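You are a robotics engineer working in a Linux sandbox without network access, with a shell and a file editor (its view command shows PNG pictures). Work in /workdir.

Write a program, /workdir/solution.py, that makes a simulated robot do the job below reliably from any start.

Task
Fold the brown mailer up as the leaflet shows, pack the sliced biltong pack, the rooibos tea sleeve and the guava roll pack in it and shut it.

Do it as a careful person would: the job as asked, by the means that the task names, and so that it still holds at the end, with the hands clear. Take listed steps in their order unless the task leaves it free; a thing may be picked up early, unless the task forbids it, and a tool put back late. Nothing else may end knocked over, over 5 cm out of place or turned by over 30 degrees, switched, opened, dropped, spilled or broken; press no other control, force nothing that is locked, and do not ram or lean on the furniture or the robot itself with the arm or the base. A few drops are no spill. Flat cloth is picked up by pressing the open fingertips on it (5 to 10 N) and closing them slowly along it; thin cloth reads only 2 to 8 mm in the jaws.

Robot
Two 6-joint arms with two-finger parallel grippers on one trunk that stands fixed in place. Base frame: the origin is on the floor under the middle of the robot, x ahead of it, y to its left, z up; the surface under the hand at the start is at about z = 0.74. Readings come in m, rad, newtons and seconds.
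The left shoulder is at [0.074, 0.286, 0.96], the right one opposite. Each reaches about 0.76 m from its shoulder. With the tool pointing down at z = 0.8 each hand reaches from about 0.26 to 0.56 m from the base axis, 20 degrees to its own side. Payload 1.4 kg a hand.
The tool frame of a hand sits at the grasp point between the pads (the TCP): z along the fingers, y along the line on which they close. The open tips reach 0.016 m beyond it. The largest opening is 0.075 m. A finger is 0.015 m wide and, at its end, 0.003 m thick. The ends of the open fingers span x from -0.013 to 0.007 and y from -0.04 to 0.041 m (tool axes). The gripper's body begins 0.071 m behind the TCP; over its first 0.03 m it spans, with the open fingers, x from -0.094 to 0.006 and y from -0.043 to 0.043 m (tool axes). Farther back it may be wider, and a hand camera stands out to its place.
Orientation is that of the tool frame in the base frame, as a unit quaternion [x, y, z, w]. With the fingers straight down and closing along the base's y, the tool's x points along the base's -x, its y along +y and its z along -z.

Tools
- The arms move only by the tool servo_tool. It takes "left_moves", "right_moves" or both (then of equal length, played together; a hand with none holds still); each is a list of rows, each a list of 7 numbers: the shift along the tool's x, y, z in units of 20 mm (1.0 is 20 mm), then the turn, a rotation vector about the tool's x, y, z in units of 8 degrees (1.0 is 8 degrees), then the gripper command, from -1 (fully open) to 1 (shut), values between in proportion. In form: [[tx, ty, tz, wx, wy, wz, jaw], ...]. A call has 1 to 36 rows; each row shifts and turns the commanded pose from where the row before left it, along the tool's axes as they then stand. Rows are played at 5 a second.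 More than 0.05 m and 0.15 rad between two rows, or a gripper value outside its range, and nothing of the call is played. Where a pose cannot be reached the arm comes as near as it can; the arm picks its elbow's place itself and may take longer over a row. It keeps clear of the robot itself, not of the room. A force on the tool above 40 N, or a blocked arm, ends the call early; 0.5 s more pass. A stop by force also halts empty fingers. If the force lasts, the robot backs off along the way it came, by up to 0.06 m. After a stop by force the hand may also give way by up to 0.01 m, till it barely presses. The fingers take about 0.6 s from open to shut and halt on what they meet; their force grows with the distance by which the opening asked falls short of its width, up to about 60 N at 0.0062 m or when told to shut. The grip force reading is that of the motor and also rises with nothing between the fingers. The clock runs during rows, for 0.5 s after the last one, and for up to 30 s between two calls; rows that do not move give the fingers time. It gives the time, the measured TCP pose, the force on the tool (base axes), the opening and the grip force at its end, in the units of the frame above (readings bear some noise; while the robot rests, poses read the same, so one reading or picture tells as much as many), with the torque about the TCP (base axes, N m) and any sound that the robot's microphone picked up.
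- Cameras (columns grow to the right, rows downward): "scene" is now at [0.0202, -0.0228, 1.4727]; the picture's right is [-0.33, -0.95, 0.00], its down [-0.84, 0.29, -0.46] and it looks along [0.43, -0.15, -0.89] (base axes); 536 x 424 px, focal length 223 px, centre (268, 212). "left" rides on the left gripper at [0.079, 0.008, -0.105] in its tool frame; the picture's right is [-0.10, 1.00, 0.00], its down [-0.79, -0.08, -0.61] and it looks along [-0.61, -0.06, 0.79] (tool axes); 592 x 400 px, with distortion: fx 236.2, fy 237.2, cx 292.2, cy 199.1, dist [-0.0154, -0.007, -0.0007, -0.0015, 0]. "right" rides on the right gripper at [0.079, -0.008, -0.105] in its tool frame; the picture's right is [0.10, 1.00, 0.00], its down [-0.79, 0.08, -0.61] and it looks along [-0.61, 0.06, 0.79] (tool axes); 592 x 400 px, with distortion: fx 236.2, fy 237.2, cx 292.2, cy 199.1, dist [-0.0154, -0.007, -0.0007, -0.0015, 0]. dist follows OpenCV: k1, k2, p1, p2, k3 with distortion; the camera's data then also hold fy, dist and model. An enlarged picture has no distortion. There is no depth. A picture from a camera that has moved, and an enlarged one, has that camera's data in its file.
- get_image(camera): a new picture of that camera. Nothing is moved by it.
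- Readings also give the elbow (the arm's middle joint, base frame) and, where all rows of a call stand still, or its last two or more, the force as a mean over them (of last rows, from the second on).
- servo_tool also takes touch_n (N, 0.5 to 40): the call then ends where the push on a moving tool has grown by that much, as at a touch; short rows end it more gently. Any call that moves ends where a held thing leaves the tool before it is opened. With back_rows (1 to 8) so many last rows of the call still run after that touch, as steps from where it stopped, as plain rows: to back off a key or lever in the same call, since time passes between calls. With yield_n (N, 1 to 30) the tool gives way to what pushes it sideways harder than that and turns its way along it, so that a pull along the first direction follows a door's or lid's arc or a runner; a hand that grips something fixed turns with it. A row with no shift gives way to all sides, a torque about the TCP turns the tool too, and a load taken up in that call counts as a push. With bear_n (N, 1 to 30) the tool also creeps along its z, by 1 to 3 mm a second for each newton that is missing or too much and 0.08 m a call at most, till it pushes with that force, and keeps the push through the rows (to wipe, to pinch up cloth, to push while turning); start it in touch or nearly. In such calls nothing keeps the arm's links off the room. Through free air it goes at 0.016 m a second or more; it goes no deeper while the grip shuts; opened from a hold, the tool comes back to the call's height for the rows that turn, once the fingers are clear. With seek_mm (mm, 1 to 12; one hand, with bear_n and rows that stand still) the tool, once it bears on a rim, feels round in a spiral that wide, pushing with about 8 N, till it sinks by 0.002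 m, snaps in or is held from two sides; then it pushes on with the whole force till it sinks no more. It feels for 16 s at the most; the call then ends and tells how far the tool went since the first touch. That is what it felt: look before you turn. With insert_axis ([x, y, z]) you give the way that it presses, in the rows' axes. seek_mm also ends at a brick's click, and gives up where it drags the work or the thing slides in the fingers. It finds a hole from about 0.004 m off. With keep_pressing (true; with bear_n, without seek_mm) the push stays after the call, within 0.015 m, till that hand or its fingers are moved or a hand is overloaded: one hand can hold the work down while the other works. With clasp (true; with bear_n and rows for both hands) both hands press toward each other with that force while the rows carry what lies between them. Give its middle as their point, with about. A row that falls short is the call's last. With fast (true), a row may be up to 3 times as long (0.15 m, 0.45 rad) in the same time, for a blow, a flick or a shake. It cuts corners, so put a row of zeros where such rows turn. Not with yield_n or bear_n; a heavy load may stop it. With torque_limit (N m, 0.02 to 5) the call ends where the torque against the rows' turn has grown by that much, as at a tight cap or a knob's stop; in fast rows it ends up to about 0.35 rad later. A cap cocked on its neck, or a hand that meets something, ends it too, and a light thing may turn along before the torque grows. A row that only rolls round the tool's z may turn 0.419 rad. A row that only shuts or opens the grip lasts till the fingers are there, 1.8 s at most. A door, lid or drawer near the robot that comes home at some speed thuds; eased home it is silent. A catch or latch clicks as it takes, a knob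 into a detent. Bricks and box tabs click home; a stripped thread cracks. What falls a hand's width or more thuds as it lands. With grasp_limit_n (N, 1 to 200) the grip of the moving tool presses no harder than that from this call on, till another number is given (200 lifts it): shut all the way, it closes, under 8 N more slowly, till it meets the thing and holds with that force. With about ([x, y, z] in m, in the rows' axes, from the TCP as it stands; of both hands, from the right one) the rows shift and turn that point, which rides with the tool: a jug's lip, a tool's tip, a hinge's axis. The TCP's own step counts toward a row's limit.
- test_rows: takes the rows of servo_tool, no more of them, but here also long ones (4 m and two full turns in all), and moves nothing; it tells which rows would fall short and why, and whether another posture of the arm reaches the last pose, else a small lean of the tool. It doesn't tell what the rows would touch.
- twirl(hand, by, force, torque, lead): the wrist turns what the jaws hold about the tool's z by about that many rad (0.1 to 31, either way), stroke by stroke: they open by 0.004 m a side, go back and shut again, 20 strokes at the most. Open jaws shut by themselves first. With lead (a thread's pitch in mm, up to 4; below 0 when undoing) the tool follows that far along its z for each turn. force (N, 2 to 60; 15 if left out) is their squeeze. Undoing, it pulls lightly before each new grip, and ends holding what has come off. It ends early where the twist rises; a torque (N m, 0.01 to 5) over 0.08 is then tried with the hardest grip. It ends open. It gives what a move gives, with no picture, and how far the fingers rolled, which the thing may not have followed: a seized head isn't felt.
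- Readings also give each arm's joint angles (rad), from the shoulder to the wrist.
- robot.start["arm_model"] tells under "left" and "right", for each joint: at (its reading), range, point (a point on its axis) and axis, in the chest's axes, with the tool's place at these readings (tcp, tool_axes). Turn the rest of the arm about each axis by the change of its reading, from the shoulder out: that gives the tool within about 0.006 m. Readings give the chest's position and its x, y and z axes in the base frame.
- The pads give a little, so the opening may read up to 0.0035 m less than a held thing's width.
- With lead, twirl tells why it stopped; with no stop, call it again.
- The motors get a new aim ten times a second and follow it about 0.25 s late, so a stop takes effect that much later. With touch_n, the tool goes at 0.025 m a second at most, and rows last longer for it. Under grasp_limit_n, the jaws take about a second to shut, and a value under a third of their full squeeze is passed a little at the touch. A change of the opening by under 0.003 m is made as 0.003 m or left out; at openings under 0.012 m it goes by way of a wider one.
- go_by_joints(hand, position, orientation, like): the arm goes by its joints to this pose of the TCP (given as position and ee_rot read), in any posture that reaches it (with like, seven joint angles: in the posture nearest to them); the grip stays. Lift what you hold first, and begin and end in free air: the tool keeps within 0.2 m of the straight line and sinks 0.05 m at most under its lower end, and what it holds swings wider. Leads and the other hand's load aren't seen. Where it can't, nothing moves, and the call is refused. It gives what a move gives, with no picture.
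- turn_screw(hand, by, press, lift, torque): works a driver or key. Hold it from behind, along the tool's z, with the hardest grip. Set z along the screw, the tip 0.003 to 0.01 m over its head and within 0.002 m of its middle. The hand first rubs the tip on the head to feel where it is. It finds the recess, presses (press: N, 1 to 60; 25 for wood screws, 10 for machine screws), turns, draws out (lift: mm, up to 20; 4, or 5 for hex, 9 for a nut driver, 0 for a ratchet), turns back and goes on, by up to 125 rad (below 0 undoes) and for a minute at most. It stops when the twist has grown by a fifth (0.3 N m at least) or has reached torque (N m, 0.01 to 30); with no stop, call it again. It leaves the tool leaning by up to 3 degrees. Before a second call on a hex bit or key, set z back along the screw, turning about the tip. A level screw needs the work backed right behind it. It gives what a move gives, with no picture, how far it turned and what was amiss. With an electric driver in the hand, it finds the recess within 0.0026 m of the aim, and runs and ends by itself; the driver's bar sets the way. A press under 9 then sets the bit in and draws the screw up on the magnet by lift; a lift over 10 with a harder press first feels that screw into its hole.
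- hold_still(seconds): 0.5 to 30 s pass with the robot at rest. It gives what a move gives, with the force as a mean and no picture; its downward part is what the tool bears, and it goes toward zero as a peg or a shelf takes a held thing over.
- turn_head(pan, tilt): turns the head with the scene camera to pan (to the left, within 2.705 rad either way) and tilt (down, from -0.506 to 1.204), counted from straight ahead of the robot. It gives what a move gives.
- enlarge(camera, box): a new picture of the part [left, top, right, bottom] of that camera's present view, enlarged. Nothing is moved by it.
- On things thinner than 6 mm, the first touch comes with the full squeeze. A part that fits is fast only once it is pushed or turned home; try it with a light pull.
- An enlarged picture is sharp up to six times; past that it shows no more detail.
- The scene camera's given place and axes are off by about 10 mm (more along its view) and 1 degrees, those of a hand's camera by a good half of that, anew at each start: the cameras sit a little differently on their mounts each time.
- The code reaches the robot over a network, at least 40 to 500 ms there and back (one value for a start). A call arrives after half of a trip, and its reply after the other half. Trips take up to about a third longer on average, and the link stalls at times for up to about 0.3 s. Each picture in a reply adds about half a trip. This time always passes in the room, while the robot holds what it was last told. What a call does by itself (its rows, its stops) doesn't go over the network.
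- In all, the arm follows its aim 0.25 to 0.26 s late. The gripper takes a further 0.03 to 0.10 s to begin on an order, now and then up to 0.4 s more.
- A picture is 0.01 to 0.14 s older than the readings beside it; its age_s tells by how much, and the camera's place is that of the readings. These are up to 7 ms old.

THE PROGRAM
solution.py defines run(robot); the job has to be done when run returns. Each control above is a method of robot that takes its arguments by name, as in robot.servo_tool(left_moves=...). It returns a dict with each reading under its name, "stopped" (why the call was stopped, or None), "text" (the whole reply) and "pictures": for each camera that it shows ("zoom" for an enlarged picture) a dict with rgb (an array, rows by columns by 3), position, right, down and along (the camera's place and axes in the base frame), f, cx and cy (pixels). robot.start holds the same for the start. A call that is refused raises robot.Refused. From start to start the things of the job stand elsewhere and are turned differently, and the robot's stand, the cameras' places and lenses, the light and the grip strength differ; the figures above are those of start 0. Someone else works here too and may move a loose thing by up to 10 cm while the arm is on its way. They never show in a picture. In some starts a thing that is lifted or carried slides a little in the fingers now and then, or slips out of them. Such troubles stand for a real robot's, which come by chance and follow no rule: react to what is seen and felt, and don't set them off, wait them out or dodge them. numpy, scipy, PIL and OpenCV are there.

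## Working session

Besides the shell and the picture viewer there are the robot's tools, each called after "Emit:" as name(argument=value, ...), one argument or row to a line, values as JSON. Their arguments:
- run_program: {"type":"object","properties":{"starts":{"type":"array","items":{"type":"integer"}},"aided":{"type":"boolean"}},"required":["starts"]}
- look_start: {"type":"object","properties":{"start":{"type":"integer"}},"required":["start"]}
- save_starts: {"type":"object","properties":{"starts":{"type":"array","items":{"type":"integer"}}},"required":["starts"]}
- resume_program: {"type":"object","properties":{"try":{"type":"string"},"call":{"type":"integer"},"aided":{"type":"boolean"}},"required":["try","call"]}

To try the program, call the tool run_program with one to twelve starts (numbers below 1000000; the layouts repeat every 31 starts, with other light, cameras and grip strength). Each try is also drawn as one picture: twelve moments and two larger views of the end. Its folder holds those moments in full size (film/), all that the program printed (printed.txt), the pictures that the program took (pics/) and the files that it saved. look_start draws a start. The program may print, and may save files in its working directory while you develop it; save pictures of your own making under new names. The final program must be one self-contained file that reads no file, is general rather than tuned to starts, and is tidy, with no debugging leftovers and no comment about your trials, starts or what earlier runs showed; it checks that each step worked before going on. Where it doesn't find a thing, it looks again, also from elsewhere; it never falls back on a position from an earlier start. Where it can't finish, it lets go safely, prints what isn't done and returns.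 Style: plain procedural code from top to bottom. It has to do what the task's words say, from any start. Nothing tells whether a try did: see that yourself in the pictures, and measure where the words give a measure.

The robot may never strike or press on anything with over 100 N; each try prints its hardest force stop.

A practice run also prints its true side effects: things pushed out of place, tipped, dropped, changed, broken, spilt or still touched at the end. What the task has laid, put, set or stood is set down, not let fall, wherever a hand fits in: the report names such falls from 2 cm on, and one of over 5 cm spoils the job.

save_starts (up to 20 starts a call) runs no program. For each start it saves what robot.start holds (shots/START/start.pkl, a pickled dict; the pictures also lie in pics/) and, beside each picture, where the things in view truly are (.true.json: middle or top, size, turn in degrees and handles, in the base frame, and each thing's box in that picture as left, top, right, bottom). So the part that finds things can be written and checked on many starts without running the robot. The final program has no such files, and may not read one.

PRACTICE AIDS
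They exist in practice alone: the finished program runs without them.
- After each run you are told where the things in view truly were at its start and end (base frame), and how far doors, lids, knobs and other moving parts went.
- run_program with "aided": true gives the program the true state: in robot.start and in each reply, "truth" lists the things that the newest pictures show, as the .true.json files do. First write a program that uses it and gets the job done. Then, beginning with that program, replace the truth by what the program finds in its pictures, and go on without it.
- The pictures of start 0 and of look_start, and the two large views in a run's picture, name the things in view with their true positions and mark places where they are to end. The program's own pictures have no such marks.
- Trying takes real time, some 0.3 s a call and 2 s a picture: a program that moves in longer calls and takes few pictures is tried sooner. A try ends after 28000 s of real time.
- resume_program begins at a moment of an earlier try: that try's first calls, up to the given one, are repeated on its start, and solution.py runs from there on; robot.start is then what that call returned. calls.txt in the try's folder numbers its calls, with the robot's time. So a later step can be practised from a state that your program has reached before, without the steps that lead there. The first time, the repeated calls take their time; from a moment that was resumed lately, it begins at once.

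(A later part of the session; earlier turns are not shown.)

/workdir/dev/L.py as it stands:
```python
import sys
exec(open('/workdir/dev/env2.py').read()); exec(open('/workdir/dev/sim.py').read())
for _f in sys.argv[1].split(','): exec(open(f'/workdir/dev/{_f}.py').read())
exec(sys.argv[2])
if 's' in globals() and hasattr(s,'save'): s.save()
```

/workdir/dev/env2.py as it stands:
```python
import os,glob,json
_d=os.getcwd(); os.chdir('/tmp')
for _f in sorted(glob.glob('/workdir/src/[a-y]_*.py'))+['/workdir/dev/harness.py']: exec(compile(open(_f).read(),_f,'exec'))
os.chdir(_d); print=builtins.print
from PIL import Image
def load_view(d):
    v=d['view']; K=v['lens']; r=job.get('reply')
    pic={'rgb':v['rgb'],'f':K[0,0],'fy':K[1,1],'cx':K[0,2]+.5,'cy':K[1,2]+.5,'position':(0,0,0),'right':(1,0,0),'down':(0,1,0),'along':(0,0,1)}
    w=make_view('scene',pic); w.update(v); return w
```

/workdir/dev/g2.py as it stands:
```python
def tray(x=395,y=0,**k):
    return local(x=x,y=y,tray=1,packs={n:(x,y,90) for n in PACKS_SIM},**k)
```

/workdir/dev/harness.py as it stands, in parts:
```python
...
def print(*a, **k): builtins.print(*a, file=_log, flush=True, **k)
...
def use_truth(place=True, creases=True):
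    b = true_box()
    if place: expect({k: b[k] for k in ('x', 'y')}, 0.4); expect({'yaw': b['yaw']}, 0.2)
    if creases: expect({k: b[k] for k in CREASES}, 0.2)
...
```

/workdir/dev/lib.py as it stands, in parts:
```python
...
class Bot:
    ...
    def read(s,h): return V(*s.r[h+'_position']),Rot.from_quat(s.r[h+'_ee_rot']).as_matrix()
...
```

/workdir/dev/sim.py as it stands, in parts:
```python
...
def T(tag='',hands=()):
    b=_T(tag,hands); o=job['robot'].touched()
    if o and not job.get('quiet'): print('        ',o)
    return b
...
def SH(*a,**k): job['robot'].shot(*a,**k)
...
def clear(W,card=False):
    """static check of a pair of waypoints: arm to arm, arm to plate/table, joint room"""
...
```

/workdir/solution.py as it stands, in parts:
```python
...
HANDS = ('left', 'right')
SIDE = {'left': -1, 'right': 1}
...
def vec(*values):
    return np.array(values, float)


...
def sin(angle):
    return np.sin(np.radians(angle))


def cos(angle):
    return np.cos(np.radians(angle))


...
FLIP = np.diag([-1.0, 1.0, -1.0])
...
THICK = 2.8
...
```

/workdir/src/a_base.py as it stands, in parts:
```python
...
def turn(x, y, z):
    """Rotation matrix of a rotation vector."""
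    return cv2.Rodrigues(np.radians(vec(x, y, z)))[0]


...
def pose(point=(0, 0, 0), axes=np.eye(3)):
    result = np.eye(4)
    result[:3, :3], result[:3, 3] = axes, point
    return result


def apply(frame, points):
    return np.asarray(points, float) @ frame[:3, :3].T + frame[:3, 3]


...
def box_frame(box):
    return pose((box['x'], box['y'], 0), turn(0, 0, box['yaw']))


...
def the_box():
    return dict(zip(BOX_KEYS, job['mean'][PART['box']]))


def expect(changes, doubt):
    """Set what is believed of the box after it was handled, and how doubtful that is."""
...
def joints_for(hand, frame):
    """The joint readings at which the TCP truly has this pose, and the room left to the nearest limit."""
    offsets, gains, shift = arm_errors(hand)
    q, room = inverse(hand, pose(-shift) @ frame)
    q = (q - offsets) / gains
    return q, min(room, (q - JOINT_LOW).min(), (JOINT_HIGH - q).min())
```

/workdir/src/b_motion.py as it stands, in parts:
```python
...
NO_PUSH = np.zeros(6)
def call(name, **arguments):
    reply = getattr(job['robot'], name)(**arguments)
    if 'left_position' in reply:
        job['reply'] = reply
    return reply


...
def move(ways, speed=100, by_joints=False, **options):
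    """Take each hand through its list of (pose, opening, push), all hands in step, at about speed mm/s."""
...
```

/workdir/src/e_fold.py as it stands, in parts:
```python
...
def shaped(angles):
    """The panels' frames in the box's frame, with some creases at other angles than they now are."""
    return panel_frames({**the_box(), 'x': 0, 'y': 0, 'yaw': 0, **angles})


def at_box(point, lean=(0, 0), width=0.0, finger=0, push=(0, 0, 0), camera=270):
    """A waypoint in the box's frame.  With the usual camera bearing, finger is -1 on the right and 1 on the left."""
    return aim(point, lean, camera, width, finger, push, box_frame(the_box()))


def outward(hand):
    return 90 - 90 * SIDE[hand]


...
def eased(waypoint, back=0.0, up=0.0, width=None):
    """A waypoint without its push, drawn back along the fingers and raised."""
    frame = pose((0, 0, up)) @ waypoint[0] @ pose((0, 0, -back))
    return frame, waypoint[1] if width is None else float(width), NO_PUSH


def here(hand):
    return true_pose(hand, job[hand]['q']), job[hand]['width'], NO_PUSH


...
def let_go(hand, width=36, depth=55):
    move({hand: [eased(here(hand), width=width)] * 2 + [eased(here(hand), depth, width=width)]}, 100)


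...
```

View /workdir/runs/056_start29/film.png

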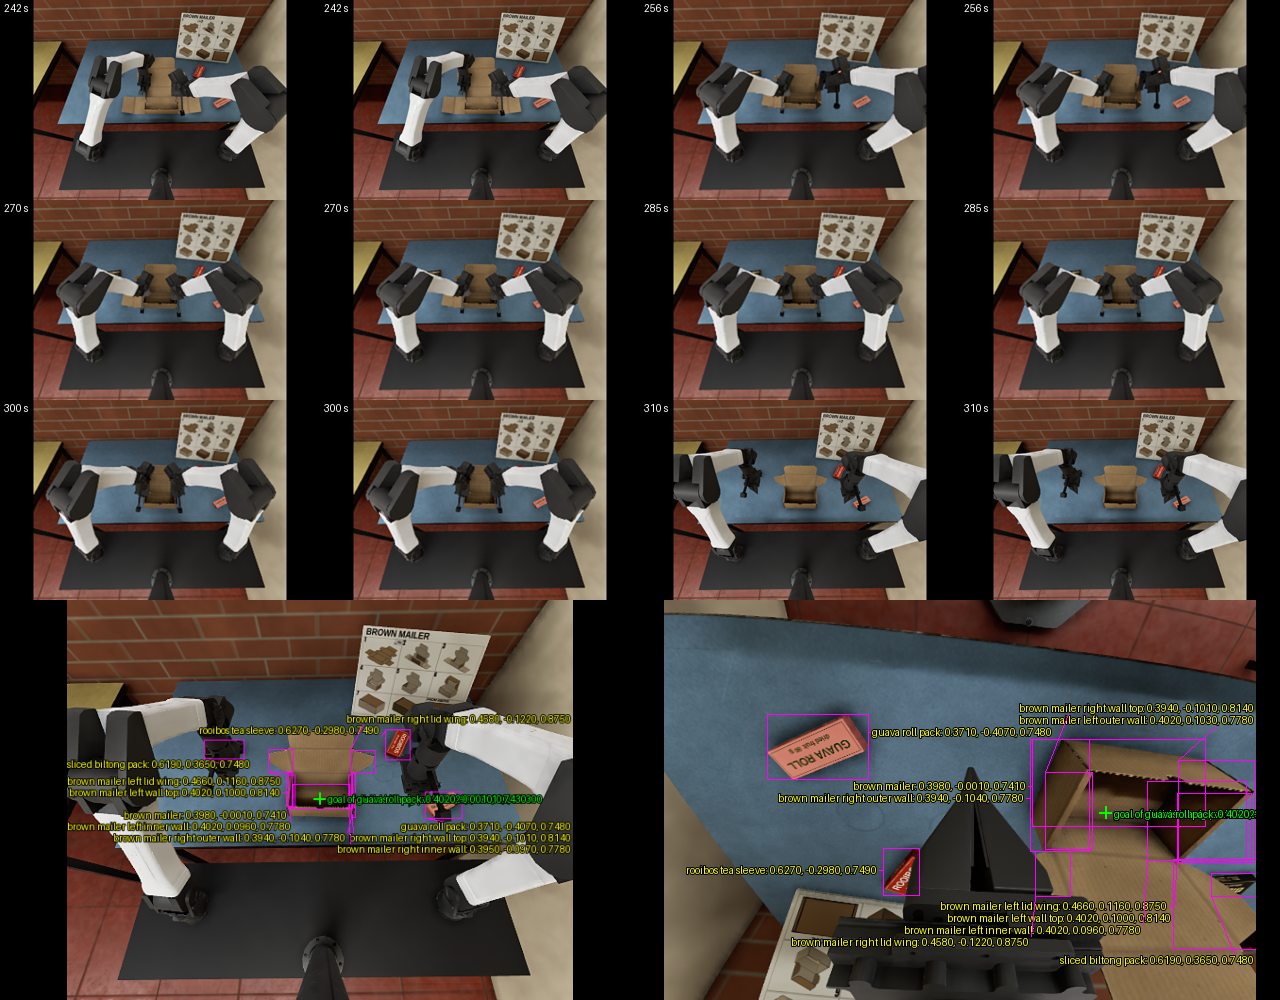

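```bash
cd /workdir; cat > /tmp/t1.py <<'E'
def on_flap2(hand, lid, flap, side, spot=(50,292)):
    s = SIDE[hand]
    frame = shaped({'lid': lid, 'flap': flap})['flap']
    axes = frame[:3, :3] @ turn(-90, 0, 0) @ turn(0, side * s, 0) @ turn(0, 0, outward(hand) + 180) @ FLIP
    tool = pose(apply(frame, (s * spot[0], spot[1], 0)), axes) @ pose((0, 0, -16))
    return box_frame(the_box()) @ tool, 0., NO_PUSH
for x in (395,430):
  s=tray(x=x)
  for side in (42,55,65,75):
    print('x',x,'side',side)
    for lid,flap in ((0,0),(-15,50),(-20,100),(0,100),(10,110),(25,70),(42,50),(45,90)):
        w=on_flap2('left',lid,flap,side); print('   ',lid,flap,joints_for('left',w[0])[0],clear({'left':w}))
E
cp /tmp/t1.py dev/t1.py; python dev/L.py g2,t1 "pass"
```

```text
x 395 side 42
    0 0 [-22.1  30.1  69.5  61.7 -38.3 -61.4] {'l': 26, 'plate': (100, 'body', 'plate'), 'table': (100, 'body')}
    -15 50 [-27.4   7.4 114.1  10.1 -23.5 -65.8] {'l': 52, 'plate': (100, 'body', 'plate'), 'table': (100, 'body')}
    -20 100 [-34.1  21.9 149.8 -74.2  -8.2 -84.4] {'l': 14, 'plate': (46, 'fore', 'plate'), 'table': (100, 'body')}
    0 100 [ -39.3   47.4  154.1 -119.    -3.1  -96.3] {'l': -31, 'plate': (-15, 'fore', 'plate'), 'table': (99, 'fore')}
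    10 110 [ -38.8   72.3  140.9 -145.1   -6.8 -108.4] {'l': -57, 'plate': (3, 'wris', 'plate'), 'table': (12, 'fore')}
    25 70 [ -48.2   46.3  163.4 -123.5    6.1  -93.8] {'l': -36, 'plate': (-57, 'fore', 'plate'), 'table': (100, 'body')}
    42 50 [ -54.8   51.8  166.5 -129.8   12.7  -91.7] {'l': -42, 'plate': (-61, 'fore', 'plate'), 'table': (100, 'body')}
    45 90 [ -43.7   94.1  126.3 -162.4   -7.  -119.5] {'l': -75, 'plate': (37, 'wris', 'plate'), 'table': (-74, 'fore')}
x 395 side 55
    0 0 [-17.6  25.8  81.9  48.9 -51.3 -61. ] {'l': 37, 'plate': (100, 'body', 'plate'), 'table': (100, 'body')}
    -15 50 [-21.2   8.3 118.8   0.9 -40.1 -67.2] {'l': 48, 'plate': (100, 'body', 'plate'), 'table': (100, 'body')}
    -20 100 [-25.8  23.8 149.1 -76.4 -29.5 -85. ] {'l': 12, 'plate': (57, 'fore', 'plate'), 'table': (100, 'body')}
    0 100 [ -29.8   45.5  154.7 -116.6  -25.5  -95.5] {'l': -29, 'plate': (1, 'fore', 'plate'), 'table': (100, 'body')}
    10 110 [ -29.7   68.4  144.1 -141.5  -27.7 -106.3] {'l': -54, 'plate': (12, 'wris', 'plate'), 'table': (28, 'fore')}
    25 70 [ -36.9   45.8  164.9 -123.7  -18.2  -93.2] {'l': -36, 'plate': (-46, 'fore', 'plate'), 'table': (100, 'body')}
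    42 50 [ -42.4   53.4  168.6 -133.2  -12.6  -91.4] {'l': -45, 'plate': (-62, 'fore', 'plate'), 'table': (100, 'body')}
    45 90 [ -34.1   90.6  133.  -160.7  -26.8 -116.4] {'l': -73, 'plate': (31, 'wris', 'plate'), 'table': (-52, 'fore')}
x 395 side 65
    0 0 [-14.6  23.8  90.8  36.9 -61.3 -58.3] {'l': 27, 'plate': (100, 'body', 'plate'), 'table': (100, 'body')}
    -15 50 [-17.   11.2 121.   -7.3 -52.7 -66.7] {'l': 35, 'plate': (100, 'body', 'plate'), 'table': (100, 'body')}
    -20 100 [-20.   26.5 146.1 -76.6 -45.2 -85.2] {'l': 11, 'plate': (73, 'fore', 'plate'), 'table': (100, 'body')}
    0 100 [ -23.    43.6  152.7 -112.   -42.2  -95.3] {'l': -24, 'plate': (21, 'fore', 'plate'), 'table': (100, 'body')}
    10 110 [ -23.2   63.9  144.9 -135.7  -43.6 -105.8] {'l': -48, 'plate': (29, 'wris', 'plate'), 'table': (42, 'fore')}
    25 70 [ -28.4   43.8  163.5 -120.   -36.7  -93. ] {'l': -32, 'plate': (-29, 'fore', 'plate'), 'table': (100, 'body')}
    42 50 [ -32.6   51.8  167.7 -130.6  -32.4  -91.3] {'l': -43, 'plate': (-56, 'fore', 'plate'), 'table': (100, 'body')}
    45 90 [ -27.1   85.9  137.2 -156.9  -42.2 -115.7] {'l': -69, 'plate': (0, 'body', 'plate'), 'table': (-31, 'fore')}
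x 395 side 75
    0 0 [-12.1  22.7 100.5  18.7 -70.8 -50.3] {'l': 17, 'plate': (100, 'body', 'plate'), 'table': (100, 'body')}
    -15 50 [-13.6  15.8 122.5 -18.5 -64.7 -63.3] {'l': 23, 'plate': (100, 'body', 'plate'), 'table': (100, 'body')}
    -20 100 [-15.3  30.1 141.2 -76.2 -59.8 -84.8] {'l': 12, 'plate': (93, 'fore', 'plate'), 'table': (100, 'body')}
    0 100 [ -17.5   41.8  148.8 -105.4  -57.6  -95.6] {'l': -18, 'plate': (45, 'fore', 'plate'), 'table': (100, 'body')}
    10 110 [ -17.9   58.3  144.2 -126.7  -58.3 -107. ] {'l': -39, 'plate': (48, 'fore', 'plate'), 'table': (59, 'fore')}
    25 70 [ -21.3   41.3  160.1 -113.6  -53.7  -93.1] {'l': -26, 'plate': (-5, 'fore', 'plate'), 'table': (100, 'body')}
    42 50 [ -24.3   48.5  164.9 -124.2  -50.7  -91.3] {'l': -36, 'plate': (-34, 'fore', 'plate'), 'table': (100, 'body')}
    45 90 [ -21.1   79.2  140.9 -149.5  -56.7 -117.6] {'l': -62, 'plate': (0, 'body', 'plate'), 'table': (-7, 'fore')}
x 430 side 42
    0 0 [-20.4  40.1  53.3  69.1 -38.8 -63.4] {'l': 13, 'plate': (100, 'body', 'plate'), 'table': (100, 'body')}
    -15 50 [-24.9  14.1 105.9  12.3 -25.3 -67.6] {'l': 50, 'plate': (100, 'body', 'plate'), 'table': (100, 'body')}
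    -20 100 [-30.6  25.4 142.7 -70.5 -11.8 -84.8] {'l': 17, 'plate': (72, 'fore', 'plate'), 'table': (100, 'body')}
    0 100 [ -34.8   46.8  147.9 -112.2   -7.6  -95.8] {'l': -24, 'plate': (16, 'fore', 'plate'), 'table': (99, 'fore')}
    10 110 [ -34.4   70.4  135.4 -138.1  -10.9 -106.7] {'l': -50, 'plate': (32, 'wris', 'plate'), 'table': (12, 'fore')}
    25 70 [ -42.    44.2  158.1 -116.1   -0.1  -93.4] {'l': -28, 'plate': (-31, 'fore', 'plate'), 'table': (100, 'body')}
    42 50 [ -47.3   48.4  162.1 -122.     5.2  -91.5] {'l': -34, 'plate': (-57, 'fore', 'plate'), 'table': (100, 'body')}
    45 90 [ -38.3   91.8  122.2 -156.4  -11.5 -116.6] {'l': -69, 'plate': (56, 'wris', 'plate'), 'table': (-75, 'fore')}
x 430 side 55
    0 0 [-16.3  34.5  68.4  55.2 -51.8 -63. ] {'l': 27, 'plate': (100, 'body', 'plate'), 'table': (100, 'body')}
    -15 50 [-19.3  15.1 110.2   3.7 -41.6 -68.8] {'l': 46, 'plate': (100, 'body', 'plate'), 'table': (100, 'body')}
    -20 100 [-23.   27.3 141.3 -71.9 -32.2 -85.4] {'l': 16, 'plate': (87, 'fore', 'plate'), 'table': (100, 'body')}
    0 100 [ -26.3   45.1  147.7 -109.4  -29.   -95.1] {'l': -22, 'plate': (34, 'fore', 'plate'), 'table': (100, 'body')}
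    10 110 [ -26.2   66.5  137.9 -134.   -31.  -104.9] {'l': -46, 'plate': (45, 'wris', 'plate'), 'table': (27, 'fore')}
    25 70 [ -31.8   43.2  158.7 -115.1  -23.2  -92.9] {'l': -27, 'plate': (-15, 'fore', 'plate'), 'table': (100, 'body')}
    42 50 [ -36.1   48.5  163.2 -123.   -18.9  -91.3] {'l': -35, 'plate': (-42, 'fore', 'plate'), 'table': (100, 'body')}
    45 90 [ -29.7   87.7  128.2 -154.   -30.7 -114.1] {'l': -66, 'plate': (56, 'wris', 'plate'), 'table': (-53, 'fore')}
x 430 side 65
    0 0 [-13.5  32.   78.4  43.1 -61.8 -60.4] {'l': 26, 'plate': (100, 'body', 'plate'), 'table': (100, 'body')}
    -15 50 [-15.5  17.9 112.   -3.9 -54.  -68.2] {'l': 34, 'plate': (100, 'body', 'plate'), 'table': (100, 'body')}
    -20 100 [-17.9  30.1 137.9 -71.8 -47.2 -85.5] {'l': 16, 'plate': (100, 'body', 'plate'), 'table': (100, 'body')}
    0 100 [ -20.4   43.9  145.2 -105.1  -44.8  -94.9] {'l': -17, 'plate': (55, 'fore', 'plate'), 'table': (100, 'body')}
    10 110 [ -20.5   62.5  138.  -128.3  -46.1 -104.7] {'l': -40, 'plate': (63, 'wris', 'plate'), 'table': (42, 'fore')}
    25 70 [ -24.5   41.9  156.7 -111.4  -40.5  -92.7] {'l': -24, 'plate': (4, 'fore', 'plate'), 'table': (100, 'body')}
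    42 50 [ -27.8   47.1  161.7 -119.9  -37.3  -91.2] {'l': -32, 'plate': (-24, 'fore', 'plate'), 'table': (100, 'body')}
    45 90 [ -23.5   82.8  131.8 -149.9  -45.4 -113.7] {'l': -62, 'plate': (53, 'wris', 'plate'), 'table': (-33, 'fore')}
x 430 side 75
    0 0 [-11.2  30.2  88.8  25.  -71.4 -52.6] {'l': 17, 'plate': (100, 'body', 'plate'), 'table': (100, 'body')}
    -15 50 [-12.4  22.2 113.1 -14.3 -65.7 -64.7] {'l': 22, 'plate': (100, 'body', 'plate'), 'table': (100, 'body')}
    -20 100 [-13.8  33.8 132.6 -71.  -61.3 -85.1] {'l': 17, 'plate': (100, 'body', 'plate'), 'table': (100, 'body')}
    0 100 [-15.6  43.  140.9 -98.9 -59.5 -95.3] {'l': -11, 'plate': (79, 'fore', 'plate'), 'table': (100, 'body')}
    10 110 [ -15.9   57.8  136.7 -119.6  -60.2 -106. ] {'l': -32, 'plate': (81, 'fore', 'plate'), 'table': (58, 'fore')}
    25 70 [ -18.6   40.6  152.8 -105.7  -56.4  -92.9] {'l': -18, 'plate': (28, 'fore', 'plate'), 'table': (100, 'body')}
    42 50 [ -20.9   45.2  158.1 -114.2  -54.1  -91.2] {'l': -26, 'plate': (0, 'fore', 'plate'), 'table': (100, 'body')}
    45 90 [ -18.4   76.3  134.8 -142.1  -59.2 -115.8] {'l': -54, 'plate': (53, 'wris', 'plate'), 'table': (-8, 'fore')}
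```

```bash
cd /workdir; python - <<'E'
import re
s=open('dev/t1.py').read()
s=s[:s.index('for x in')]+'''
for x in (395,):
  s=tray(x=x)
  for side in (42,52):
    print('x',x,'side',side)
    for lid,flap in ((-30,105),(-25,105),(0,55),(25,45),(42,25),(42,35),(46,25)):
        w=on_flap2('left',lid,flap,side,(30,295)); print('   ',lid,flap,joints_for('left',w[0])[0],clear({'left':w}))
'''
open('dev/t1.py','w').write(s)
E
python dev/L.py g2,t1 "pass"
```

```text
x 395 side 42
    -30 105 [-35.1  21.8 142.7 -63.3  -7.7 -81.4] {'l': 25, 'plate': (71, 'fore', 'plate'), 'table': (100, 'body')}
    -25 105 [-36.6  24.8 145.8 -73.2  -5.8 -84.1] {'l': 15, 'plate': (50, 'fore', 'plate'), 'table': (100, 'body')}
    0 55 [-38.5  -1.3 138.8 -22.1  -8.3 -68.9] {'l': 36, 'plate': (100, 'body', 'plate'), 'table': (100, 'body')}
    25 45 [-49.9   1.8 159.2 -56.2   5.9 -74.8] {'l': 16, 'plate': (52, 'knuc', 'plate'), 'table': (100, 'body')}
    42 25 [-55.    1.  162.9 -56.8  10.1 -71.1] {'l': 12, 'plate': (33, 'knuc', 'plate'), 'table': (100, 'body')}
    42 35 [-57.4  18.  166.6 -84.8  14.4 -78.7] {'l': 3, 'plate': (-2, 'knuc', 'plate'), 'table': (100, 'body')}
    46 25 [-57.4   8.8 165.9 -70.3  13.4 -73.7] {'l': 9, 'plate': (12, 'knuc', 'plate'), 'table': (100, 'body')}
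x 395 side 52
    -30 105 [-29.2  23.3 142.8 -66.1 -23.4 -82.1] {'l': 22, 'plate': (78, 'fore', 'plate'), 'table': (100, 'body')}
    -25 105 [-30.4  25.9 145.9 -75.2 -21.9 -84.6] {'l': 13, 'plate': (59, 'fore', 'plate'), 'table': (100, 'body')}
    0 55 [-32.4  -0.3 141.7 -28.8 -23.3 -70.5] {'l': 33, 'plate': (100, 'body', 'plate'), 'table': (100, 'body')}
    25 45 [-42.2   3.2 161.8 -62.6 -11.2 -76.5] {'l': 13, 'plate': (46, 'fore', 'plate'), 'table': (100, 'body')}
    42 25 [-47.    2.9 166.3 -65.2  -7.1 -73.3] {'l': 9, 'plate': (33, 'knuc', 'plate'), 'table': (100, 'body')}
    42 35 [-49.   20.6 169.3 -92.   -3.6 -80.2] {'l': -4, 'plate': (-2, 'fore', 'plate'), 'table': (100, 'body')}
    46 25 [-49.2  11.5 169.  -79.   -4.3 -75.7] {'l': 6, 'plate': (12, 'knuc', 'plate'), 'table': (100, 'body')}
```

```bash
cd /workdir; cat > src/g_lid.py <<'E'


# ---------------------------------------------------------------- the lid

def on_flap(hand, lid, flap, width=0.0, down=0.0):
    """A firm grip on the end of the tuck flap, the hand lying in the flap's plane; down pushes along the lid."""
    s = SIDE[hand]
    frames = shaped({'lid': lid, 'flap': flap})
    axes = frames['flap'][:3, :3] @ turn(-90, 0, 0) @ turn(0, 45 * s, 0) @ turn(0, 0, outward(hand) + 180) @ FLIP
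    tool = pose(apply(frames['flap'], (s * 30, 295, 0)), axes) @ pose((0, 0, -16))
    box = box_frame(the_box())
    return box @ tool, float(width), np.r_[-down * box[:3, :3] @ frames['lid'][:3, 1], 0, 0, 0]


def twisting(waypoint, moment, shear=(0, 0, 0)):
    """A waypoint that also pushes with a moment about the box's X and a force in the box's axes."""
    axes = box_frame(the_box())[:3, :3]
    return waypoint[0], waypoint[1], waypoint[2] + np.r_[axes @ vec(*shear), axes[:, 0] * moment]


def round_wing(hand, angle, gap=0.0, force=0.0):
    """Shut fingertips on the outer face of a lid's wing."""
    s, wing = SIDE[hand], hand + ' wing'
    frame = shaped({wing: angle})[wing]
    tip = apply(frame, (s * 140, 207, -THICK / 2 - gap - np.interp(angle, (0, 90, 170), (8, 7, 3))))
    return at_box(tip, (-32 * s, np.interp(angle, (0, 90), (5, 26))), push=force * frame[:3, 2], camera=outward(hand))


def beside_lid(hand):
    return at_box((SIDE[hand] * 200, -20, 230), (-40 * SIDE[hand], 0), 40, camera=outward(hand))


def take_flap(hand):
    box = the_box()
    ready = on_flap(hand, box['lid'], box['flap'], 40)
    move({hand: [beside_lid(hand), eased(ready, 85)]}, 250, by_joints=True)
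    move({hand: [eased(ready, 50), ready, eased(ready, width=0)]}, 100, grasp_limit_n=200); T('pinched', [hand])
    move({hand: [on_flap(hand, 0, 0, down=8)]}, 60)
    expect({'lid': 0, 'flap': 0}, 2)


def crease_wing(hand):
    """While the other hand holds the lid, swing a wing round onto it, so that it stands square when let go."""
    wing = hand + ' wing'
    start = the_box()[wing]
    ready = round_wing(hand, start, 16)
    move({hand: [eased(beside_lid(hand), width=0), eased(ready, 70)]}, 250, by_joints=True)
    move({hand: [eased(ready, 70), ready]}, 100); SH(-60, 30, (0, 40, 170), 520)
    move({hand: [round_wing(hand, angle, 0, 2.8) for angle in np.linspace(start, 175, 11)]}, 70); T('swept', HANDS); SH(-90, 30, (0, 40, 170), 520)
    move({hand: [round_wing(hand, angle, 4) for angle in (145, 125, 100, 75)] + [eased(round_wing(hand, 70, 8), 70)]}, 120)
    expect({wing: 90}, 8); T(wing); use_truth()


def fold_wings():
    take_flap('right'); T('flap held', HANDS)
    crease_wing('left')
    take_flap('left'); T('flap held', HANDS); SH(-90, 30, (0, 40, 170), 520)
    let_go('right', 40, 60)
    crease_wing('right')


def bend_flap():
    """With the flap in the left hand, bend it forward, then bring the lid half way down."""
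    def held(lid, flap, down, moment, shear):
        return twisting(on_flap('left', lid, flap, 0, down), moment, shear * vec(0, cos(lid), sin(lid)))
    move({'right': [eased(beside_lid('right'), width=0)]}, 250, by_joints=True)
    move({'left': [held(-5, 20, 9, 0.15, 2.5), held(-12, 45, 10, 0.15, 3.5), held(-20, 75, 11, 0.15, 3.8), held(-27, 106, 11, 0.15, 3.8)]}, 60)
    T('bent', ['left']); SH(-170, 15, (0, 0, 150), 520)
    move({'left': [held(-14, 80, 9, 0.1, 1.5), held(0, 58, 7, 0, -0.5), held(15, 48, 6, 0, -2), held(28, 40, 5, 0, -2.4), held(42, 30, 3, 0, -2.8)]}, 60)
    T('forward', ['left']); SH(-170, 15, (0, 0, 150), 520)
    expect({'lid': 42, 'flap': 30}, 3)


def on_lid(lid, lever, gap=0.0, force=0.0, down=0.0):
    """The right hand's shut fingertips on the lid's outer face."""
    frame = shaped({'lid': lid})['lid']
    tip = apply(frame, (25, 134.4 + lever, -THICK / 2 - gap - 2 * cos(lid)))
    return at_box(tip + (0, 0, 2), (-28, 0), push=force * frame[:3, 2] - vec(0, 0, down), camera=outward('right'))


def before_flap(lid, flap, lever, gap=0.0, force=0.0):
    """The left hand's shut fingertips on the flap's outer face."""
    frame = shaped({'lid': lid, 'flap': flap})['flap']
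    tip = apply(frame, (-20, 253.7 + lever, -THICK / 2 - gap - 2))
    return at_box(tip, (28, np.interp(lid + flap, (95, 160), (15, 45))), push=force * frame[:3, 2], camera=outward('left'))


def tuck_flap():
    """Hold the lid with the right hand, push the flap in behind the front wall with the left and press the lid home."""
    move({'right': [eased(on_lid(42, 62, 10), 90)]}, 250, by_joints=True)
    move({'right': [on_lid(42, 62, 10), on_lid(42, 62, 0, 1)]}, 80); T('on lid', HANDS); SH(-20, 15, (0, 0, 150), 520)
    move({'left': [on_flap('left', 42, 34), on_flap('left', 42, 34, 44), on_flap('left', 42, 34, 44)],
          'right': [on_lid(42, 62, 0, 2), on_lid(43, 61, 0, 3.5), on_lid(44, 60, 0, 3.8)]}, 60); T('opened', HANDS)
    move({'left': [eased(here('left'), 55)]}, 100); T('off', HANDS); SH(-20, 15, (0, 0, 150), 520)
    expect({'lid': 44, 'flap': 55}, 5); use_truth()
    box = the_box()
    ready = before_flap(44, box['flap'], 46, 12)
    move({'left': [eased(here('left'), up=50, width=0), eased(ready, 30)]}, 150, by_joints=True)
    move({'left': [ready] + [before_flap(44, flap, 46, 0, force) for flap, force in ((box['flap'], 0.5), (75, 2), (95, 3.7), (110, 4.6))],
          'right': [on_lid(44, 60, 0, force) for force in (3.8, 3, 1, 1.5, 3.8)]}, 50); T('pushed', HANDS); SH(-20, 15, (0, 0, 150), 520)
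    move({'left': [before_flap(lid, 110, lever, 0, 0.21 / lever * 1000) for lid, lever in ((52, 46), (60, 44), (66, 36))],
          'right': [on_lid(lid, 60, 0, 3.8) for lid in (52, 60, 66)]}, 40); T('in', HANDS); SH(-20, 15, (0, 0, 150), 520)
    move({'left': [eased(here('left'), 50)]}, 100); T('left off', HANDS)
    move({'right': [on_lid(74, 75, 0, 2), on_lid(82, 88, 0, 2), on_lid(90, 100, 0, 3), on_lid(90, 100, 0, 10)]}, 60); T('shut', HANDS); SH(-20, 15, (0, 0, 150), 520)
    move({'right': [eased(on_lid(90, 100), up=60)]}, 60); T('free', HANDS); SH(-20, 15, (0, 0, 150), 520)
E
time python dev/L.py g2 "s=tray(x=420); fold_wings(); s.shots=[]; bend_flap(); tuck_flap()"
```

```text
  LIMIT 1 {'right': (np.float64(1.9), array([15.1, 39.8, 40.3, 86. , 43.4, 69.1]))}
[2] pinched (420,-0,-90.0) front=90 back=90 Lo=90 Lt=90 Li=90 Lfe=90 Lbe=90 Ro=90 Rt=90 Ri=90 Rfe=90 Rbe=90 | r tip[ 28.8  60.8 233. ] e[-1.2 -0.6 -1.9] F[-0.1  1.6  2.6] w3.0
         biltong>rooibos:2 floor>biltong:3 R:pad>flap:57 rooibos>guava:1
[3] flap held (420,-0,-90.0) front=90 back=90 Lo=90 Lt=90 Li=90 Lfe=90 Lbe=90 Ro=90 Rt=90 Ri=90 Rfe=90 Rbe=90 | l tip[-330.1  -89.8  190. ] e[0. 0. 0.] F[-0.  0.  0.] w75.0 | r tip[ 28.8  60.7 232.9] e[-1.2 -0.6 -2. ] F[-0.3  0.8  9.8] w3.0
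         biltong>rooibos:1 floor>biltong:2 R:pad>flap:57 rooibos>guava:1
[6] swept (422,0,-91.0) tilt(1, 1) front=90 back=90 flap=3 Lo=90 Lt=90 Li=90 Lfe=90 Lbe=90 Lw=167 Ro=90 Rt=90 Ri=90 Rfe=90 Rbe=90 | l tip[-56.9  53.2 146.3] e[-11.    2.6  -0.4] F[-4.6 -9.3  0.8] w-0.1 | r tip[ 29.   66.7 231.5] e[-0.2  6.2 -3.3] F[-0.6 -0.4  7.9] w3.0
         biltong>rooibos:2 floor>biltong:3 L:pad>Lwing:2 L:tip>Lwing:7 R:pad>flap:57 rooibos>guava:1
[7] left wing (422,0,-91.0) front=90 back=90 Lo=90 Lt=90 Li=90 Lfe=90 Lbe=90 Lw=89 Ro=90 Rt=90 Ri=90 Rfe=90 Rbe=90
         biltong>rooibos:1 floor>biltong:2 L:pad>Lwing:1 L:tip>Lwing:4 R:pad>flap:57 rooibos>guava:1
  IK [8] left -2.9 [-14.8  43.7  32.6  90.8 -43.5 -70.8]
  LIMIT 8 {'left': (np.float64(-3.4), array([-15. ,  44.3,  32.6,  87.2, -43.8, -70.5]))}
[9] pinched (422,0,-91.0) front=90 back=90 Lo=90 Lt=90 Li=90 Lfe=90 Lbe=90 Lw=87 Ro=90 Rt=90 Ri=90 Rfe=90 Rbe=90 | l tip[-28.7  60.2 235.3] e[ 1.3 -0.7  0.4] F[1.1 5.6 3.6] w3.0
         biltong>rooibos:1 floor>biltong:2 L:pad>flap:57 R:pad>flap:58 rooibos>guava:1
[10] flap held (422,0,-91.0) front=90 back=90 Lo=90 Lt=90 Li=90 Lfe=90 Lbe=90 Lw=86 Ro=90 Rt=90 Ri=90 Rfe=90 Rbe=90 | l tip[-28.6  60.1 235.2] e[ 1.4 -0.1  0.2] F[ 2.  11.4 15.5] w3.0 | r tip[ 29.   59.9 230.8] e[-0.1 -0.2 -4. ] F[-0.7  0.9  9.3] w3.0
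         biltong>rooibos:1 floor>biltong:2 L:pad>flap:57 R:pad>flap:58 rooibos>guava:1
[14] swept (424,-1,-90.0) front=90 back=90 lid=-2 flap=4 Lo=90 Lt=90 Li=90 Lfe=90 Lbe=90 Lw=86 Ro=90 Rt=90 Ri=90 Rfe=90 Rbe=90 Rw=168 | l tip[-28.7  66.  233.3] e[ 1.2  6.6 -1.6] F[1.5 3.1 9.9] w3.0 | r tip[ 55.5  52.9 146.7] e[10.3  2.9 -0. ] F[ 4.6 -9.1  0.8] w-0.1
         biltong>rooibos:1 floor>biltong:2 L:pad>flap:57 R:pad>flap:14 R:pad>Rwing:1 R:tip>Rwing:7 rooibos>guava:1
[15] right wing (424,-1,-90.0) front=90 back=90 Lo=90 Lt=90 Li=90 Lfe=90 Lbe=90 Lw=86 Ro=90 Rt=90 Ri=90 Rfe=90 Rbe=90 Rw=90
         biltong>rooibos:1 floor>biltong:2 L:pad>flap:57 R:tip>Rwing:3 rooibos>guava:1
[17] bent (426,-1,-90.1) tilt(17, 18) front=90 back=90 lid=3 flap=95 Lo=90 Lt=90 Li=90 Lfe=90 Lbe=90 Lw=86 Ro=90 Rt=90 Ri=90 Rfe=90 Rbe=90 Rw=87 | l tip[-28.8  71.1 192.6] e[ 1.2 -0.1  3.8] F[ 0.1  2.3 14.2] w3.0
         biltong>rooibos:1 floor>biltong:2 L:pad>flap:57 rooibos>guava:1
[18] forward (423,-1,-90.1) tilt(7, 8) front=90 back=90 lid=24 flap=47 Lo=90 Lt=90 Li=90 Lfe=90 Lbe=90 Lw=86 Ro=90 Rt=90 Ri=90 Rfe=90 Rbe=90 Rw=87 | l tip[-29.1 -49.  198.6] e[ 0.9  8.4 22.3] F[-0.4  3.4 13.2] w3.1
         biltong>rooibos:1 floor>biltong:2 Lwing>Linner:9 L:pad>flap:59 Rwing>Rinner:9 rooibos>guava:1
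[20] on lid (422,-1,-90.2) tilt(7, 8) front=90 back=90 lid=24 flap=47 Lo=90 Lt=90 Li=90 Lfe=90 Lbe=90 Lw=86 Ro=90 Rt=90 Ri=90 Rfe=90 Rbe=90 Rw=87 | l tip[-29.1 -48.9 198.5] e[ 1.2  7.9 22.2] F[-0.3  2.9 12.9] w3.1 | r tip[ 24.1  32.9 129. ] e[-0.2  9.3  4.8] F[-2.8  9.8  2.6] w-0.1
         biltong>rooibos:1 floor>biltong:2 Lwing>Linner:10 L:pad>flap:59 Rwing>Rinner:11 R:tip>lid:5 rooibos>guava:1
[21] opened (390,-6,-100.3) front=90 back=90 lid=22 flap=53 Lo=90 Lt=90 Li=90 Lfe=90 Lbe=90 Lw=86 Ro=90 Rt=90 Ri=90 Rfe=90 Rbe=90 Rw=86 | l tip[-31.3 -29.9 178.2] e[-0.9  1.6  5.5] F[0.1 1.2 6.3] w44.0 | r tip[ 15.7  49.5 114.1] e[ 5.9 -7.4 -7. ] F[-0.6  3.8  4.2] w-0.1
         biltong>rooibos:3 floor>biltong:5 Lwing>Linner:10 L:pad>flap:59 Rwing>Rinner:10 R:body>flap:2 R:body>lid:1 R:tip>lid:4 rooibos>guava:2
  IK [22] left -0.7 [-50.3   8.8 175.7 -84.8   4.4 -79.4]
  LIMIT 22 {'left': (np.float64(0.5), array([-50.5,   8.1, 174.5, -85.1,   4.8, -79.2]))}
[22] off (381,-6,-103.8) front=90 back=90 lid=19 flap=49 Lo=90 Lt=90 Li=90 Lfe=90 Lbe=90 Lw=86 Ro=90 Rt=90 Ri=90 Rfe=90 Rbe=90 Rw=86 | l tip[-53.9 -63.5 191.2] e[0.1 0.2 1. ] F[ 1.5  4.5 -8.8] w44.0 | r tip[ 11.7  53.2 110.2] e[  7.3 -12.8 -10.9] F[0.1 1.9 2.8] w-0.0
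         biltong>rooibos:4 floor>biltong:5 L:pad>flap:1 R:body>lid:2 R:tip>lid:4 rooibos>guava:4
  LIMIT 23 {'left': (np.float64(3.7), array([-50.5,  -5. , 171.3, -69.1,   4.8, -79.2]))}
[24] pushed (342,-3,-121.4) front=90 back=90 lid=17 flap=48 Lo=90 Lt=90 Li=90 Lfe=90 Lbe=90 Lw=86 Ro=90 Rt=90 Ri=90 Rfe=90 Rbe=90 Rw=86 | l tip[-29.7  -8.2 123.8] e[-6.4  6.   3.9] F[-0.8 -0.2  4.4] w0.0 | r tip[  6.7  53.4 114.8] e[ 6.3 -8.5 -6.2] F[-0.4  2.   3.8] w-0.1
         biltong>rooibos:4 floor>biltong:6 L:finger>flap:4 L:pad>flap:8 L:tip>flap:19 R:body>lid:15 R:tip>lid:6 rooibos>guava:3
[25] in (340,-2,-122.1) front=90 back=90 lid=20 flap=47 Lo=90 Lt=90 Li=90 Lfe=90 Lbe=90 Lw=86 Ro=90 Rt=90 Ri=90 Rfe=90 Rbe=90 Rw=86 | l tip[-26.9  -5.2 107.4] e[-6.4 14.5 19.8] F[-1.5 -6.9  7.5] w0.0 | r tip[  6.7  57.1 103.9] e[3.  5.6 1.6] F[-2.9  6.8  7.3] w0.0
         biltong>rooibos:2 floor>biltong:3 L:body>flap:9 R:body>lid:9 R:tip>lid:4 rooibos>guava:2
[26] left off (338,-1,-122.6) front=90 back=90 lid=21 flap=47 Lo=90 Lt=90 Li=90 Lfe=90 Lbe=90 Lw=86 Ro=90 Rt=90 Ri=90 Rfe=90 Rbe=90 Rw=86 | l tip[-29.1 -57.5 116.5] e[ 0.  -0.2 -0.1] F[ 1.5  5.9 -3.7] w0.0 | r tip[  7.4  55.8 100.2] e[ 4.3  1.9 -2.1] F[-0.2  2.8  4.9] w-0.1
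         biltong>rooibos:3 floor>biltong:4 L:body>flap:7 R:body>lid:7 R:tip>lid:9 rooibos>guava:1
[27] shut (302,22,-124.1) front=90 back=90 lid=24 flap=42 Lo=90 Lt=90 Li=90 Lfe=90 Lbe=90 Lw=86 Ro=90 Rt=90 Ri=90 Rfe=90 Rbe=90 Rw=86 | l tip[-28.4 -18.8 113.7] e[ 1.1 -3.4 -2.8] F[ 1.4  3.2 -3.2] w-0.0 | r tip[17.5 66.9 72. ] e[ 2.1 12.8 -5.1] F[-1.   5.4  9.2] w-0.0
         biltong>rooibos:4 floor>biltong:6 Lbackear>Linner:0 Lwing>Linner:12 L:body>flap:2 L:finger>flap:4 Rbackear>Rinner:0 Rwing>Rinner:12 R:body>lid:11 R:tip>lid:8 rooibos>guava:3
[28] free (296,22,-126.5) front=90 back=90 lid=9 flap=47 Lo=90 Lt=90 Li=90 Lfe=90 Lbe=90 Lw=86 Ro=90 Rt=90 Ri=90 Rfe=90 Rbe=90 Rw=86 | l tip[-30.3 -15.8 113.5] e[ 1.6 -4.1 -3. ] F[ 1.4  1.8 -2.5] w0.0 | r tip[  9.6  58.7 138.6] e[-0.5 -0.3  1.4] F[ 0.1  0.3 -2.5] w0.0
         biltong>rooibos:3 floor>biltong:4 Lbackear>Linner:0 Linner>Lbackear:0 Lwing>Linner:8 L:body>flap:6 L:finger>flap:3 Rbackear>Rinner:0 Rinner>Rbackear:0 Rwing>Rinner:8 R:body>flap:0 R:body>lid:8 R:finger>lid:0 R:tip>lid:0 rooibos>guava:2
real	0m18.219s
user	0m18.215s
sys	0m0.128s
```

```bash
cd /workdir; grep -h "ear (" runs/03[2-9]*/log.txt | cut -c1-150 | head -12; python - <<'E'
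s=open('src/g_lid.py').read()
s=s.replace("eased(ready, 85)]}, 250","eased(ready, 60)]}, 250").replace("[eased(ready, 50), ready, eased(ready, width=0)]","[ready, eased(ready, width=0)]")
s=s.replace("""    move({'right': [eased(beside_lid('right'), width=0)]}, 250, by_joints=True)
    move({'left': [held(-5, 20, 9, 0.15, 2.5), held(-12, 45, 10, 0.15, 3.5), held(-20, 75, 11, 0.15, 3.8), held(-27, 106, 11, 0.15, 3.8)]}, 60)
    T('bent', ['left']); SH(-170, 15, (0, 0, 150), 520)
    move({'left': [held(-14, 80, 9, 0.1, 1.5), held(0, 58, 7, 0, -0.5), held(15, 48, 6, 0, -2), held(28, 40, 5, 0, -2.4), held(42, 30, 3, 0, -2.8)]}, 60)
""","""    weight = at_box((100, -42, 76), (-35, 0), push=(0, 0, -12), camera=outward('right'))
    move({'right': [eased(weight, 90)]}, 250, by_joints=True)
    move({'right': [eased(weight, up=20), eased(weight, up=3), weight]}, 80); T('weight', HANDS)
    move({'left': [held(-10, 15, 6, 0.15, 2.5), held(-20, 45, 6, 0.15, 3.5), held(-25, 75, 6, 0.15, 3.8), held(-27, 106, 6, 0.15, 3.8)]}, 60)
    T('bent', ['left']); SH(-170, 15, (0, 0, 150), 520)
    move({'left': [held(-14, 80, 6, 0.1, 1.5), held(0, 56, 6, 0, -0.5)]}, 100)
    move({'right': [eased(weight, up=15), eased(weight, 90)]}, 100)
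    move({'left': [held(15, 48, 6, 0, -2), held(28, 40, 5, 0, -2.4), held(42, 30, 3, 0, -2.8)]}, 60)
""")
s=s.replace("""T('swept', HANDS); SH(-90, 30, (0, 40, 170), 520)
    move({hand: [round_wing(hand, angle, 4)""","""T('swept', HANDS); SH(-90, 30, (0, 40, 170), 520)
    if WHOLD: call('hold_still', seconds=WHOLD)
    move({hand: [round_wing(hand, angle, 4)""")+"WHOLD = 0\n"
s=s.replace("np.linspace(start, 175, 11)]}","np.linspace(start, 175, 11)] + [round_wing(hand, 180, 0, 4)]}")
open('src/g_lid.py','w').write(s)
E
time python dev/L.py g2 "job['quiet']=0; s=tray(x=400,keep=0.58); fold_wings(); s.shots=[]; bend_flap(); tuck_flap()" | sed -e 's/front=90 back=90//; s/Lo=90 Lt=90 Li=90 Lfe=90 Lbe=90//; s/Ro=90 Rt=90 Ri=90 Rfe=90 Rbe=90//; s/biltong>rooibos:[0-9]* floor>biltong:[0-9]*//; s/rooibos>guava:[0-9]*//'
```

```text
[32] left back ear (406,-14,-88.7) Lbe=90
[39] right back ear (406,-13,-88.6) Lbe=90 Rbe=90
[72] left front ear (420,8,-92.8) Lbe=77 Rt=8 Ri=6 Rbe=87
[80] right front ear (427,-3,-94.4) Lbe=77 Rt=8 Ri=6 Rbe=87
[76] left front ear (480,25,-89.1) front=86 back=12 Lt=14 Li=2 Lfe=92 Lbe=90 Rt=11 Ri=4 Rfe=-45 Rbe=90
[84] right front ear (487,30,-88.6) front=87 back=12 Lt=14 Li=2 Lfe=92 Lbe=90 Rt=11 Ri=4 Rfe=88 Rbe=90
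[75] left front ear (465,28,-88.1) front=90 back=13 Lt=14 Li=2 Lfe=83 Lbe=90 Rt=11 Ri=4 Rfe=-45 Rbe=90
[83] right front ear (465,28,-88.1) front=90 back=13 Lt=14 Li=2 Lfe=83 Lbe=90 Rt=11 Ri=4 Rfe=85 Rbe=90
[75] left front ear (469,26,-88.6) front=89 back=12 Lt=14 Li=2 Lfe=88 Lbe=90 Rt=11 Ri=4 Rfe=-45 Rbe=90
[83] right front ear (470,26,-88.6) front=90 back=12 Lt=14 Li=2 Lfe=88 Lbe=90 Rt=11 Ri=4 Rfe=87 Rbe=90
[2] pinched (400,-0,-89.9)    | r tip[ 28.8  60.7 232.5] e[-1.3 -0.7 -2.3] F[-0.1  1.4  2.4] w3.0
          R:pad>flap:57 
[3] flap held (400,-0,-89.9)    | l tip[-330.1  -69.4  190. ] e[0. 0. 0.] F[-0.  0.  0.] w75.0 | r tip[ 28.8  60.6 232.4] e[-1.3 -0.8 -2.4] F[-0.3  0.7  9.6] w3.0
          R:pad>flap:57 
[6] swept (403,0,-91.5) tilt(1, 1)  flap=4  Lw=173  | l tip[-56.2  58.2 146.4] e[-10.6   4.5  -0.3] F[-4.  -9.3  0.8] w-0.1 | r tip[ 29.   67.7 231. ] e[-0.   7.7 -3.7] F[-0.8 -0.5  7.5] w3.0
          L:pad>Lwing:1 L:tip>Lwing:7 R:pad>flap:57 
[7] left wing (402,0,-91.4)   Lw=99 
          L:tip>Lwing:4 R:pad>flap:58 
[9] pinched (402,0,-91.3)  flap=-2  Lw=96  | l tip[-29.   60.3 233.2] e[ 1.  -0.9 -1.7] F[0.  1.4 2.6] w3.0
          L:pad>flap:57 R:pad>flap:58 
[10] flap held (402,0,-91.3)   Lw=96  | l tip[-28.9  60.2 233.1] e[ 1.1 -0.2 -1.9] F[ 1.6  9.7 14. ] w3.0 | r tip[ 29.   60.  230.5] e[ 0.1  0.3 -4.3] F[-0.7  0.5  8.9] w3.0
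          L:pad>flap:57 R:pad>flap:58 
[14] swept (405,-1,-89.9) tilt(1, 1)  flap=4  Lw=96  Rw=173 | l tip[-29.1  67.1 231.2] e[ 0.7  7.9 -3.6] F[1.9 2.7 9. ] w3.0 | r tip[ 54.8  57.8 146.6] e[10.   4.6 -0.1] F[ 4.  -9.2  0.8] w-0.1
          L:pad>flap:57 R:pad>flap:13 R:pad>Rwing:3 R:tip>Rwing:7 
[15] right wing (404,-1,-90.1)   Lw=96  Rw=99
          L:pad>flap:57 R:tip>Rwing:4 
[17] weight (404,-1,-90.1)   Lw=96  Rw=96 | l tip[-29.1  60.  230.7] e[ 0.6  1.  -4.2] F[ 1.5  3.2 10.1] w3.0 | r tip[105.1 -43.9  74.3] e[ 4.8 -1.9 -1.5] F[ 1.6 -0.  15.7] w-0.0
          L:pad>flap:58 R:pad>Rtop:7 R:tip>Rtop:7 
[18] bent (404,-1,-90.1)  lid=-24 flap=104  Lw=96  Rw=96 | l tip[-29.   73.6 189.9] e[ 0.9 -0.5  1.2] F[-0.1  0.2 10.6] w3.0
          L:pad>flap:58 R:pad>Rtop:6 R:tip>Rtop:6 
[21] forward (401,1,-89.9)  lid=41 flap=32  Lw=96  Rw=96 | l tip[-29.4 -53.  175.2] e[-0.9  1.8  0.1] F[ 0.6  2.8 10. ] w3.0
          L:pad>flap:58 R:pad>Rtop:6 R:tip>Rtop:6 
[23] on lid (401,1,-89.9)  lid=41 flap=31  Lw=96  Rw=96 | l tip[-29.4 -53.7 174.8] e[-1.   1.1 -0.3] F[0.4 1.9 9.8] w3.0 | r tip[ 27.1  24.3 123.4] e[ 0.2 -0.6 -0.7] F[-2.9  8.   1.4] w-0.0
          L:pad>flap:58 R:tip>lid:2 
  LIMIT 24 {'left': (np.float64(3.2), array([-53.2,  18.4, 166.8, -84.7,   7.3, -79.3]))}
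[24] opened (395,1,-90.9)  lid=39 flap=55  Lw=96  Rw=96 | l tip[-28.5 -50.4 171.1] e[-0.9 -0.1 -1.1] F[0.5 1.4 6.4] w44.0 | r tip[ 26.3  28.9 121.3] e[ 0.  -2.   0.1] F[0.2 3.3 5.5] w-0.1
          L:pad>flap:57 R:tip>lid:7 
  IK [25] left -3.3 [-55.4   7.5 178.3 -86.    9.3 -78.6]
  LIMIT 25 {'left': (np.float64(0.5), array([-54.6,  10.8, 174.5, -86.5,   8.7, -78.5]))}
[25] off (395,1,-91.0)  lid=38 flap=53  Lw=96  Rw=96 | l tip[-49.2 -76.1 200.4] e[-1.3 -0.6 -2.6] F[ 2.   3.2 -8.8] w44.0 | r tip[ 26.1  30.7 121.2] e[-0.3 -0.8 -0. ] F[0.5 2.9 5. ] w-0.1
          L:pad>flap:1 R:tip>lid:8 
  LIMIT 26 {'left': (np.float64(3.8), array([-55.5,  -6.1, 171.2, -70.4,   9.7, -78.3]))}
[27] pushed (396,0,-101.6)  lid=48 flap=102  Lw=96  Rw=96 | l tip[-13.2 -53.6 115.2] e[-1.  -3.4 -4.3] F[ 0.1 -4.6  5.9] w-0.1 | r tip[ 22.9  19.7 117.4] e[ 2.9 -3.7 -3.7] F[-0.3  3.   4.2] w-0.1
          L:pad>flap:0 L:tip>flap:6 R:tip>lid:7 
[28] in (413,-5,-109.5)  lid=70 flap=74  Lw=96  Rw=96 | l tip[-10.8 -70.3  92. ] e[-8.9  5.7  5.2] F[ 0.2 -4.2  4.3] w-0.0 | r tip[ 24.2  -1.6 100.9] e[ 2.1  2.6 -1.5] F[-3.5  5.3  2.8] w-0.1
          L:tip>flap:6 R:tip>lid:8 
[29] left off (413,-5,-109.5)  lid=70 flap=58  Lw=96  Rw=96 | l tip[ -10.4 -115.3  116.8] e[ 0.1 -0.1  0.2] F[ 3.   4.8 -3. ] w0.0 | r tip[ 24.2  -1.7 100.9] e[ 2.1  2.5 -1.5] F[-3.5  5.3  2.8] w-0.1
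          L:tip>flap:3 R:tip>lid:3 
[30] shut (406,-3,-111.3)  lid=87 flap=50  Lw=96  Rw=96 | l tip[  -8.3 -108.8  116.8] e[ 0.1 -0.1  0.1] F[ 2.8  4.9 -3. ] w0.0 | r tip[ 31.8 -29.7  81.8] e[-4.5  9.6  4.6] F[-0.4  2.4 13.4] w-0.1
          front>flap:6 R:tip>lid:11 
[31] free (408,-3,-111.4)  lid=58 flap=57  Lw=96  Rw=96 | l tip[  -6.9 -110.6  116.8] e[ 0.1 -0.1  0.1] F[ 2.8  4.9 -3. ] w0.0 | r tip[ 36.2 -39.5 140.1] e[-1.5  2.1  2.9] F[ 0.5  0.4 -2.1] w-0.0
          front>flap:6 R:tip>flap:1 R:tip>lid:10 
real	0m18.469s
user	0m18.611s
sys	0m0.048s
```

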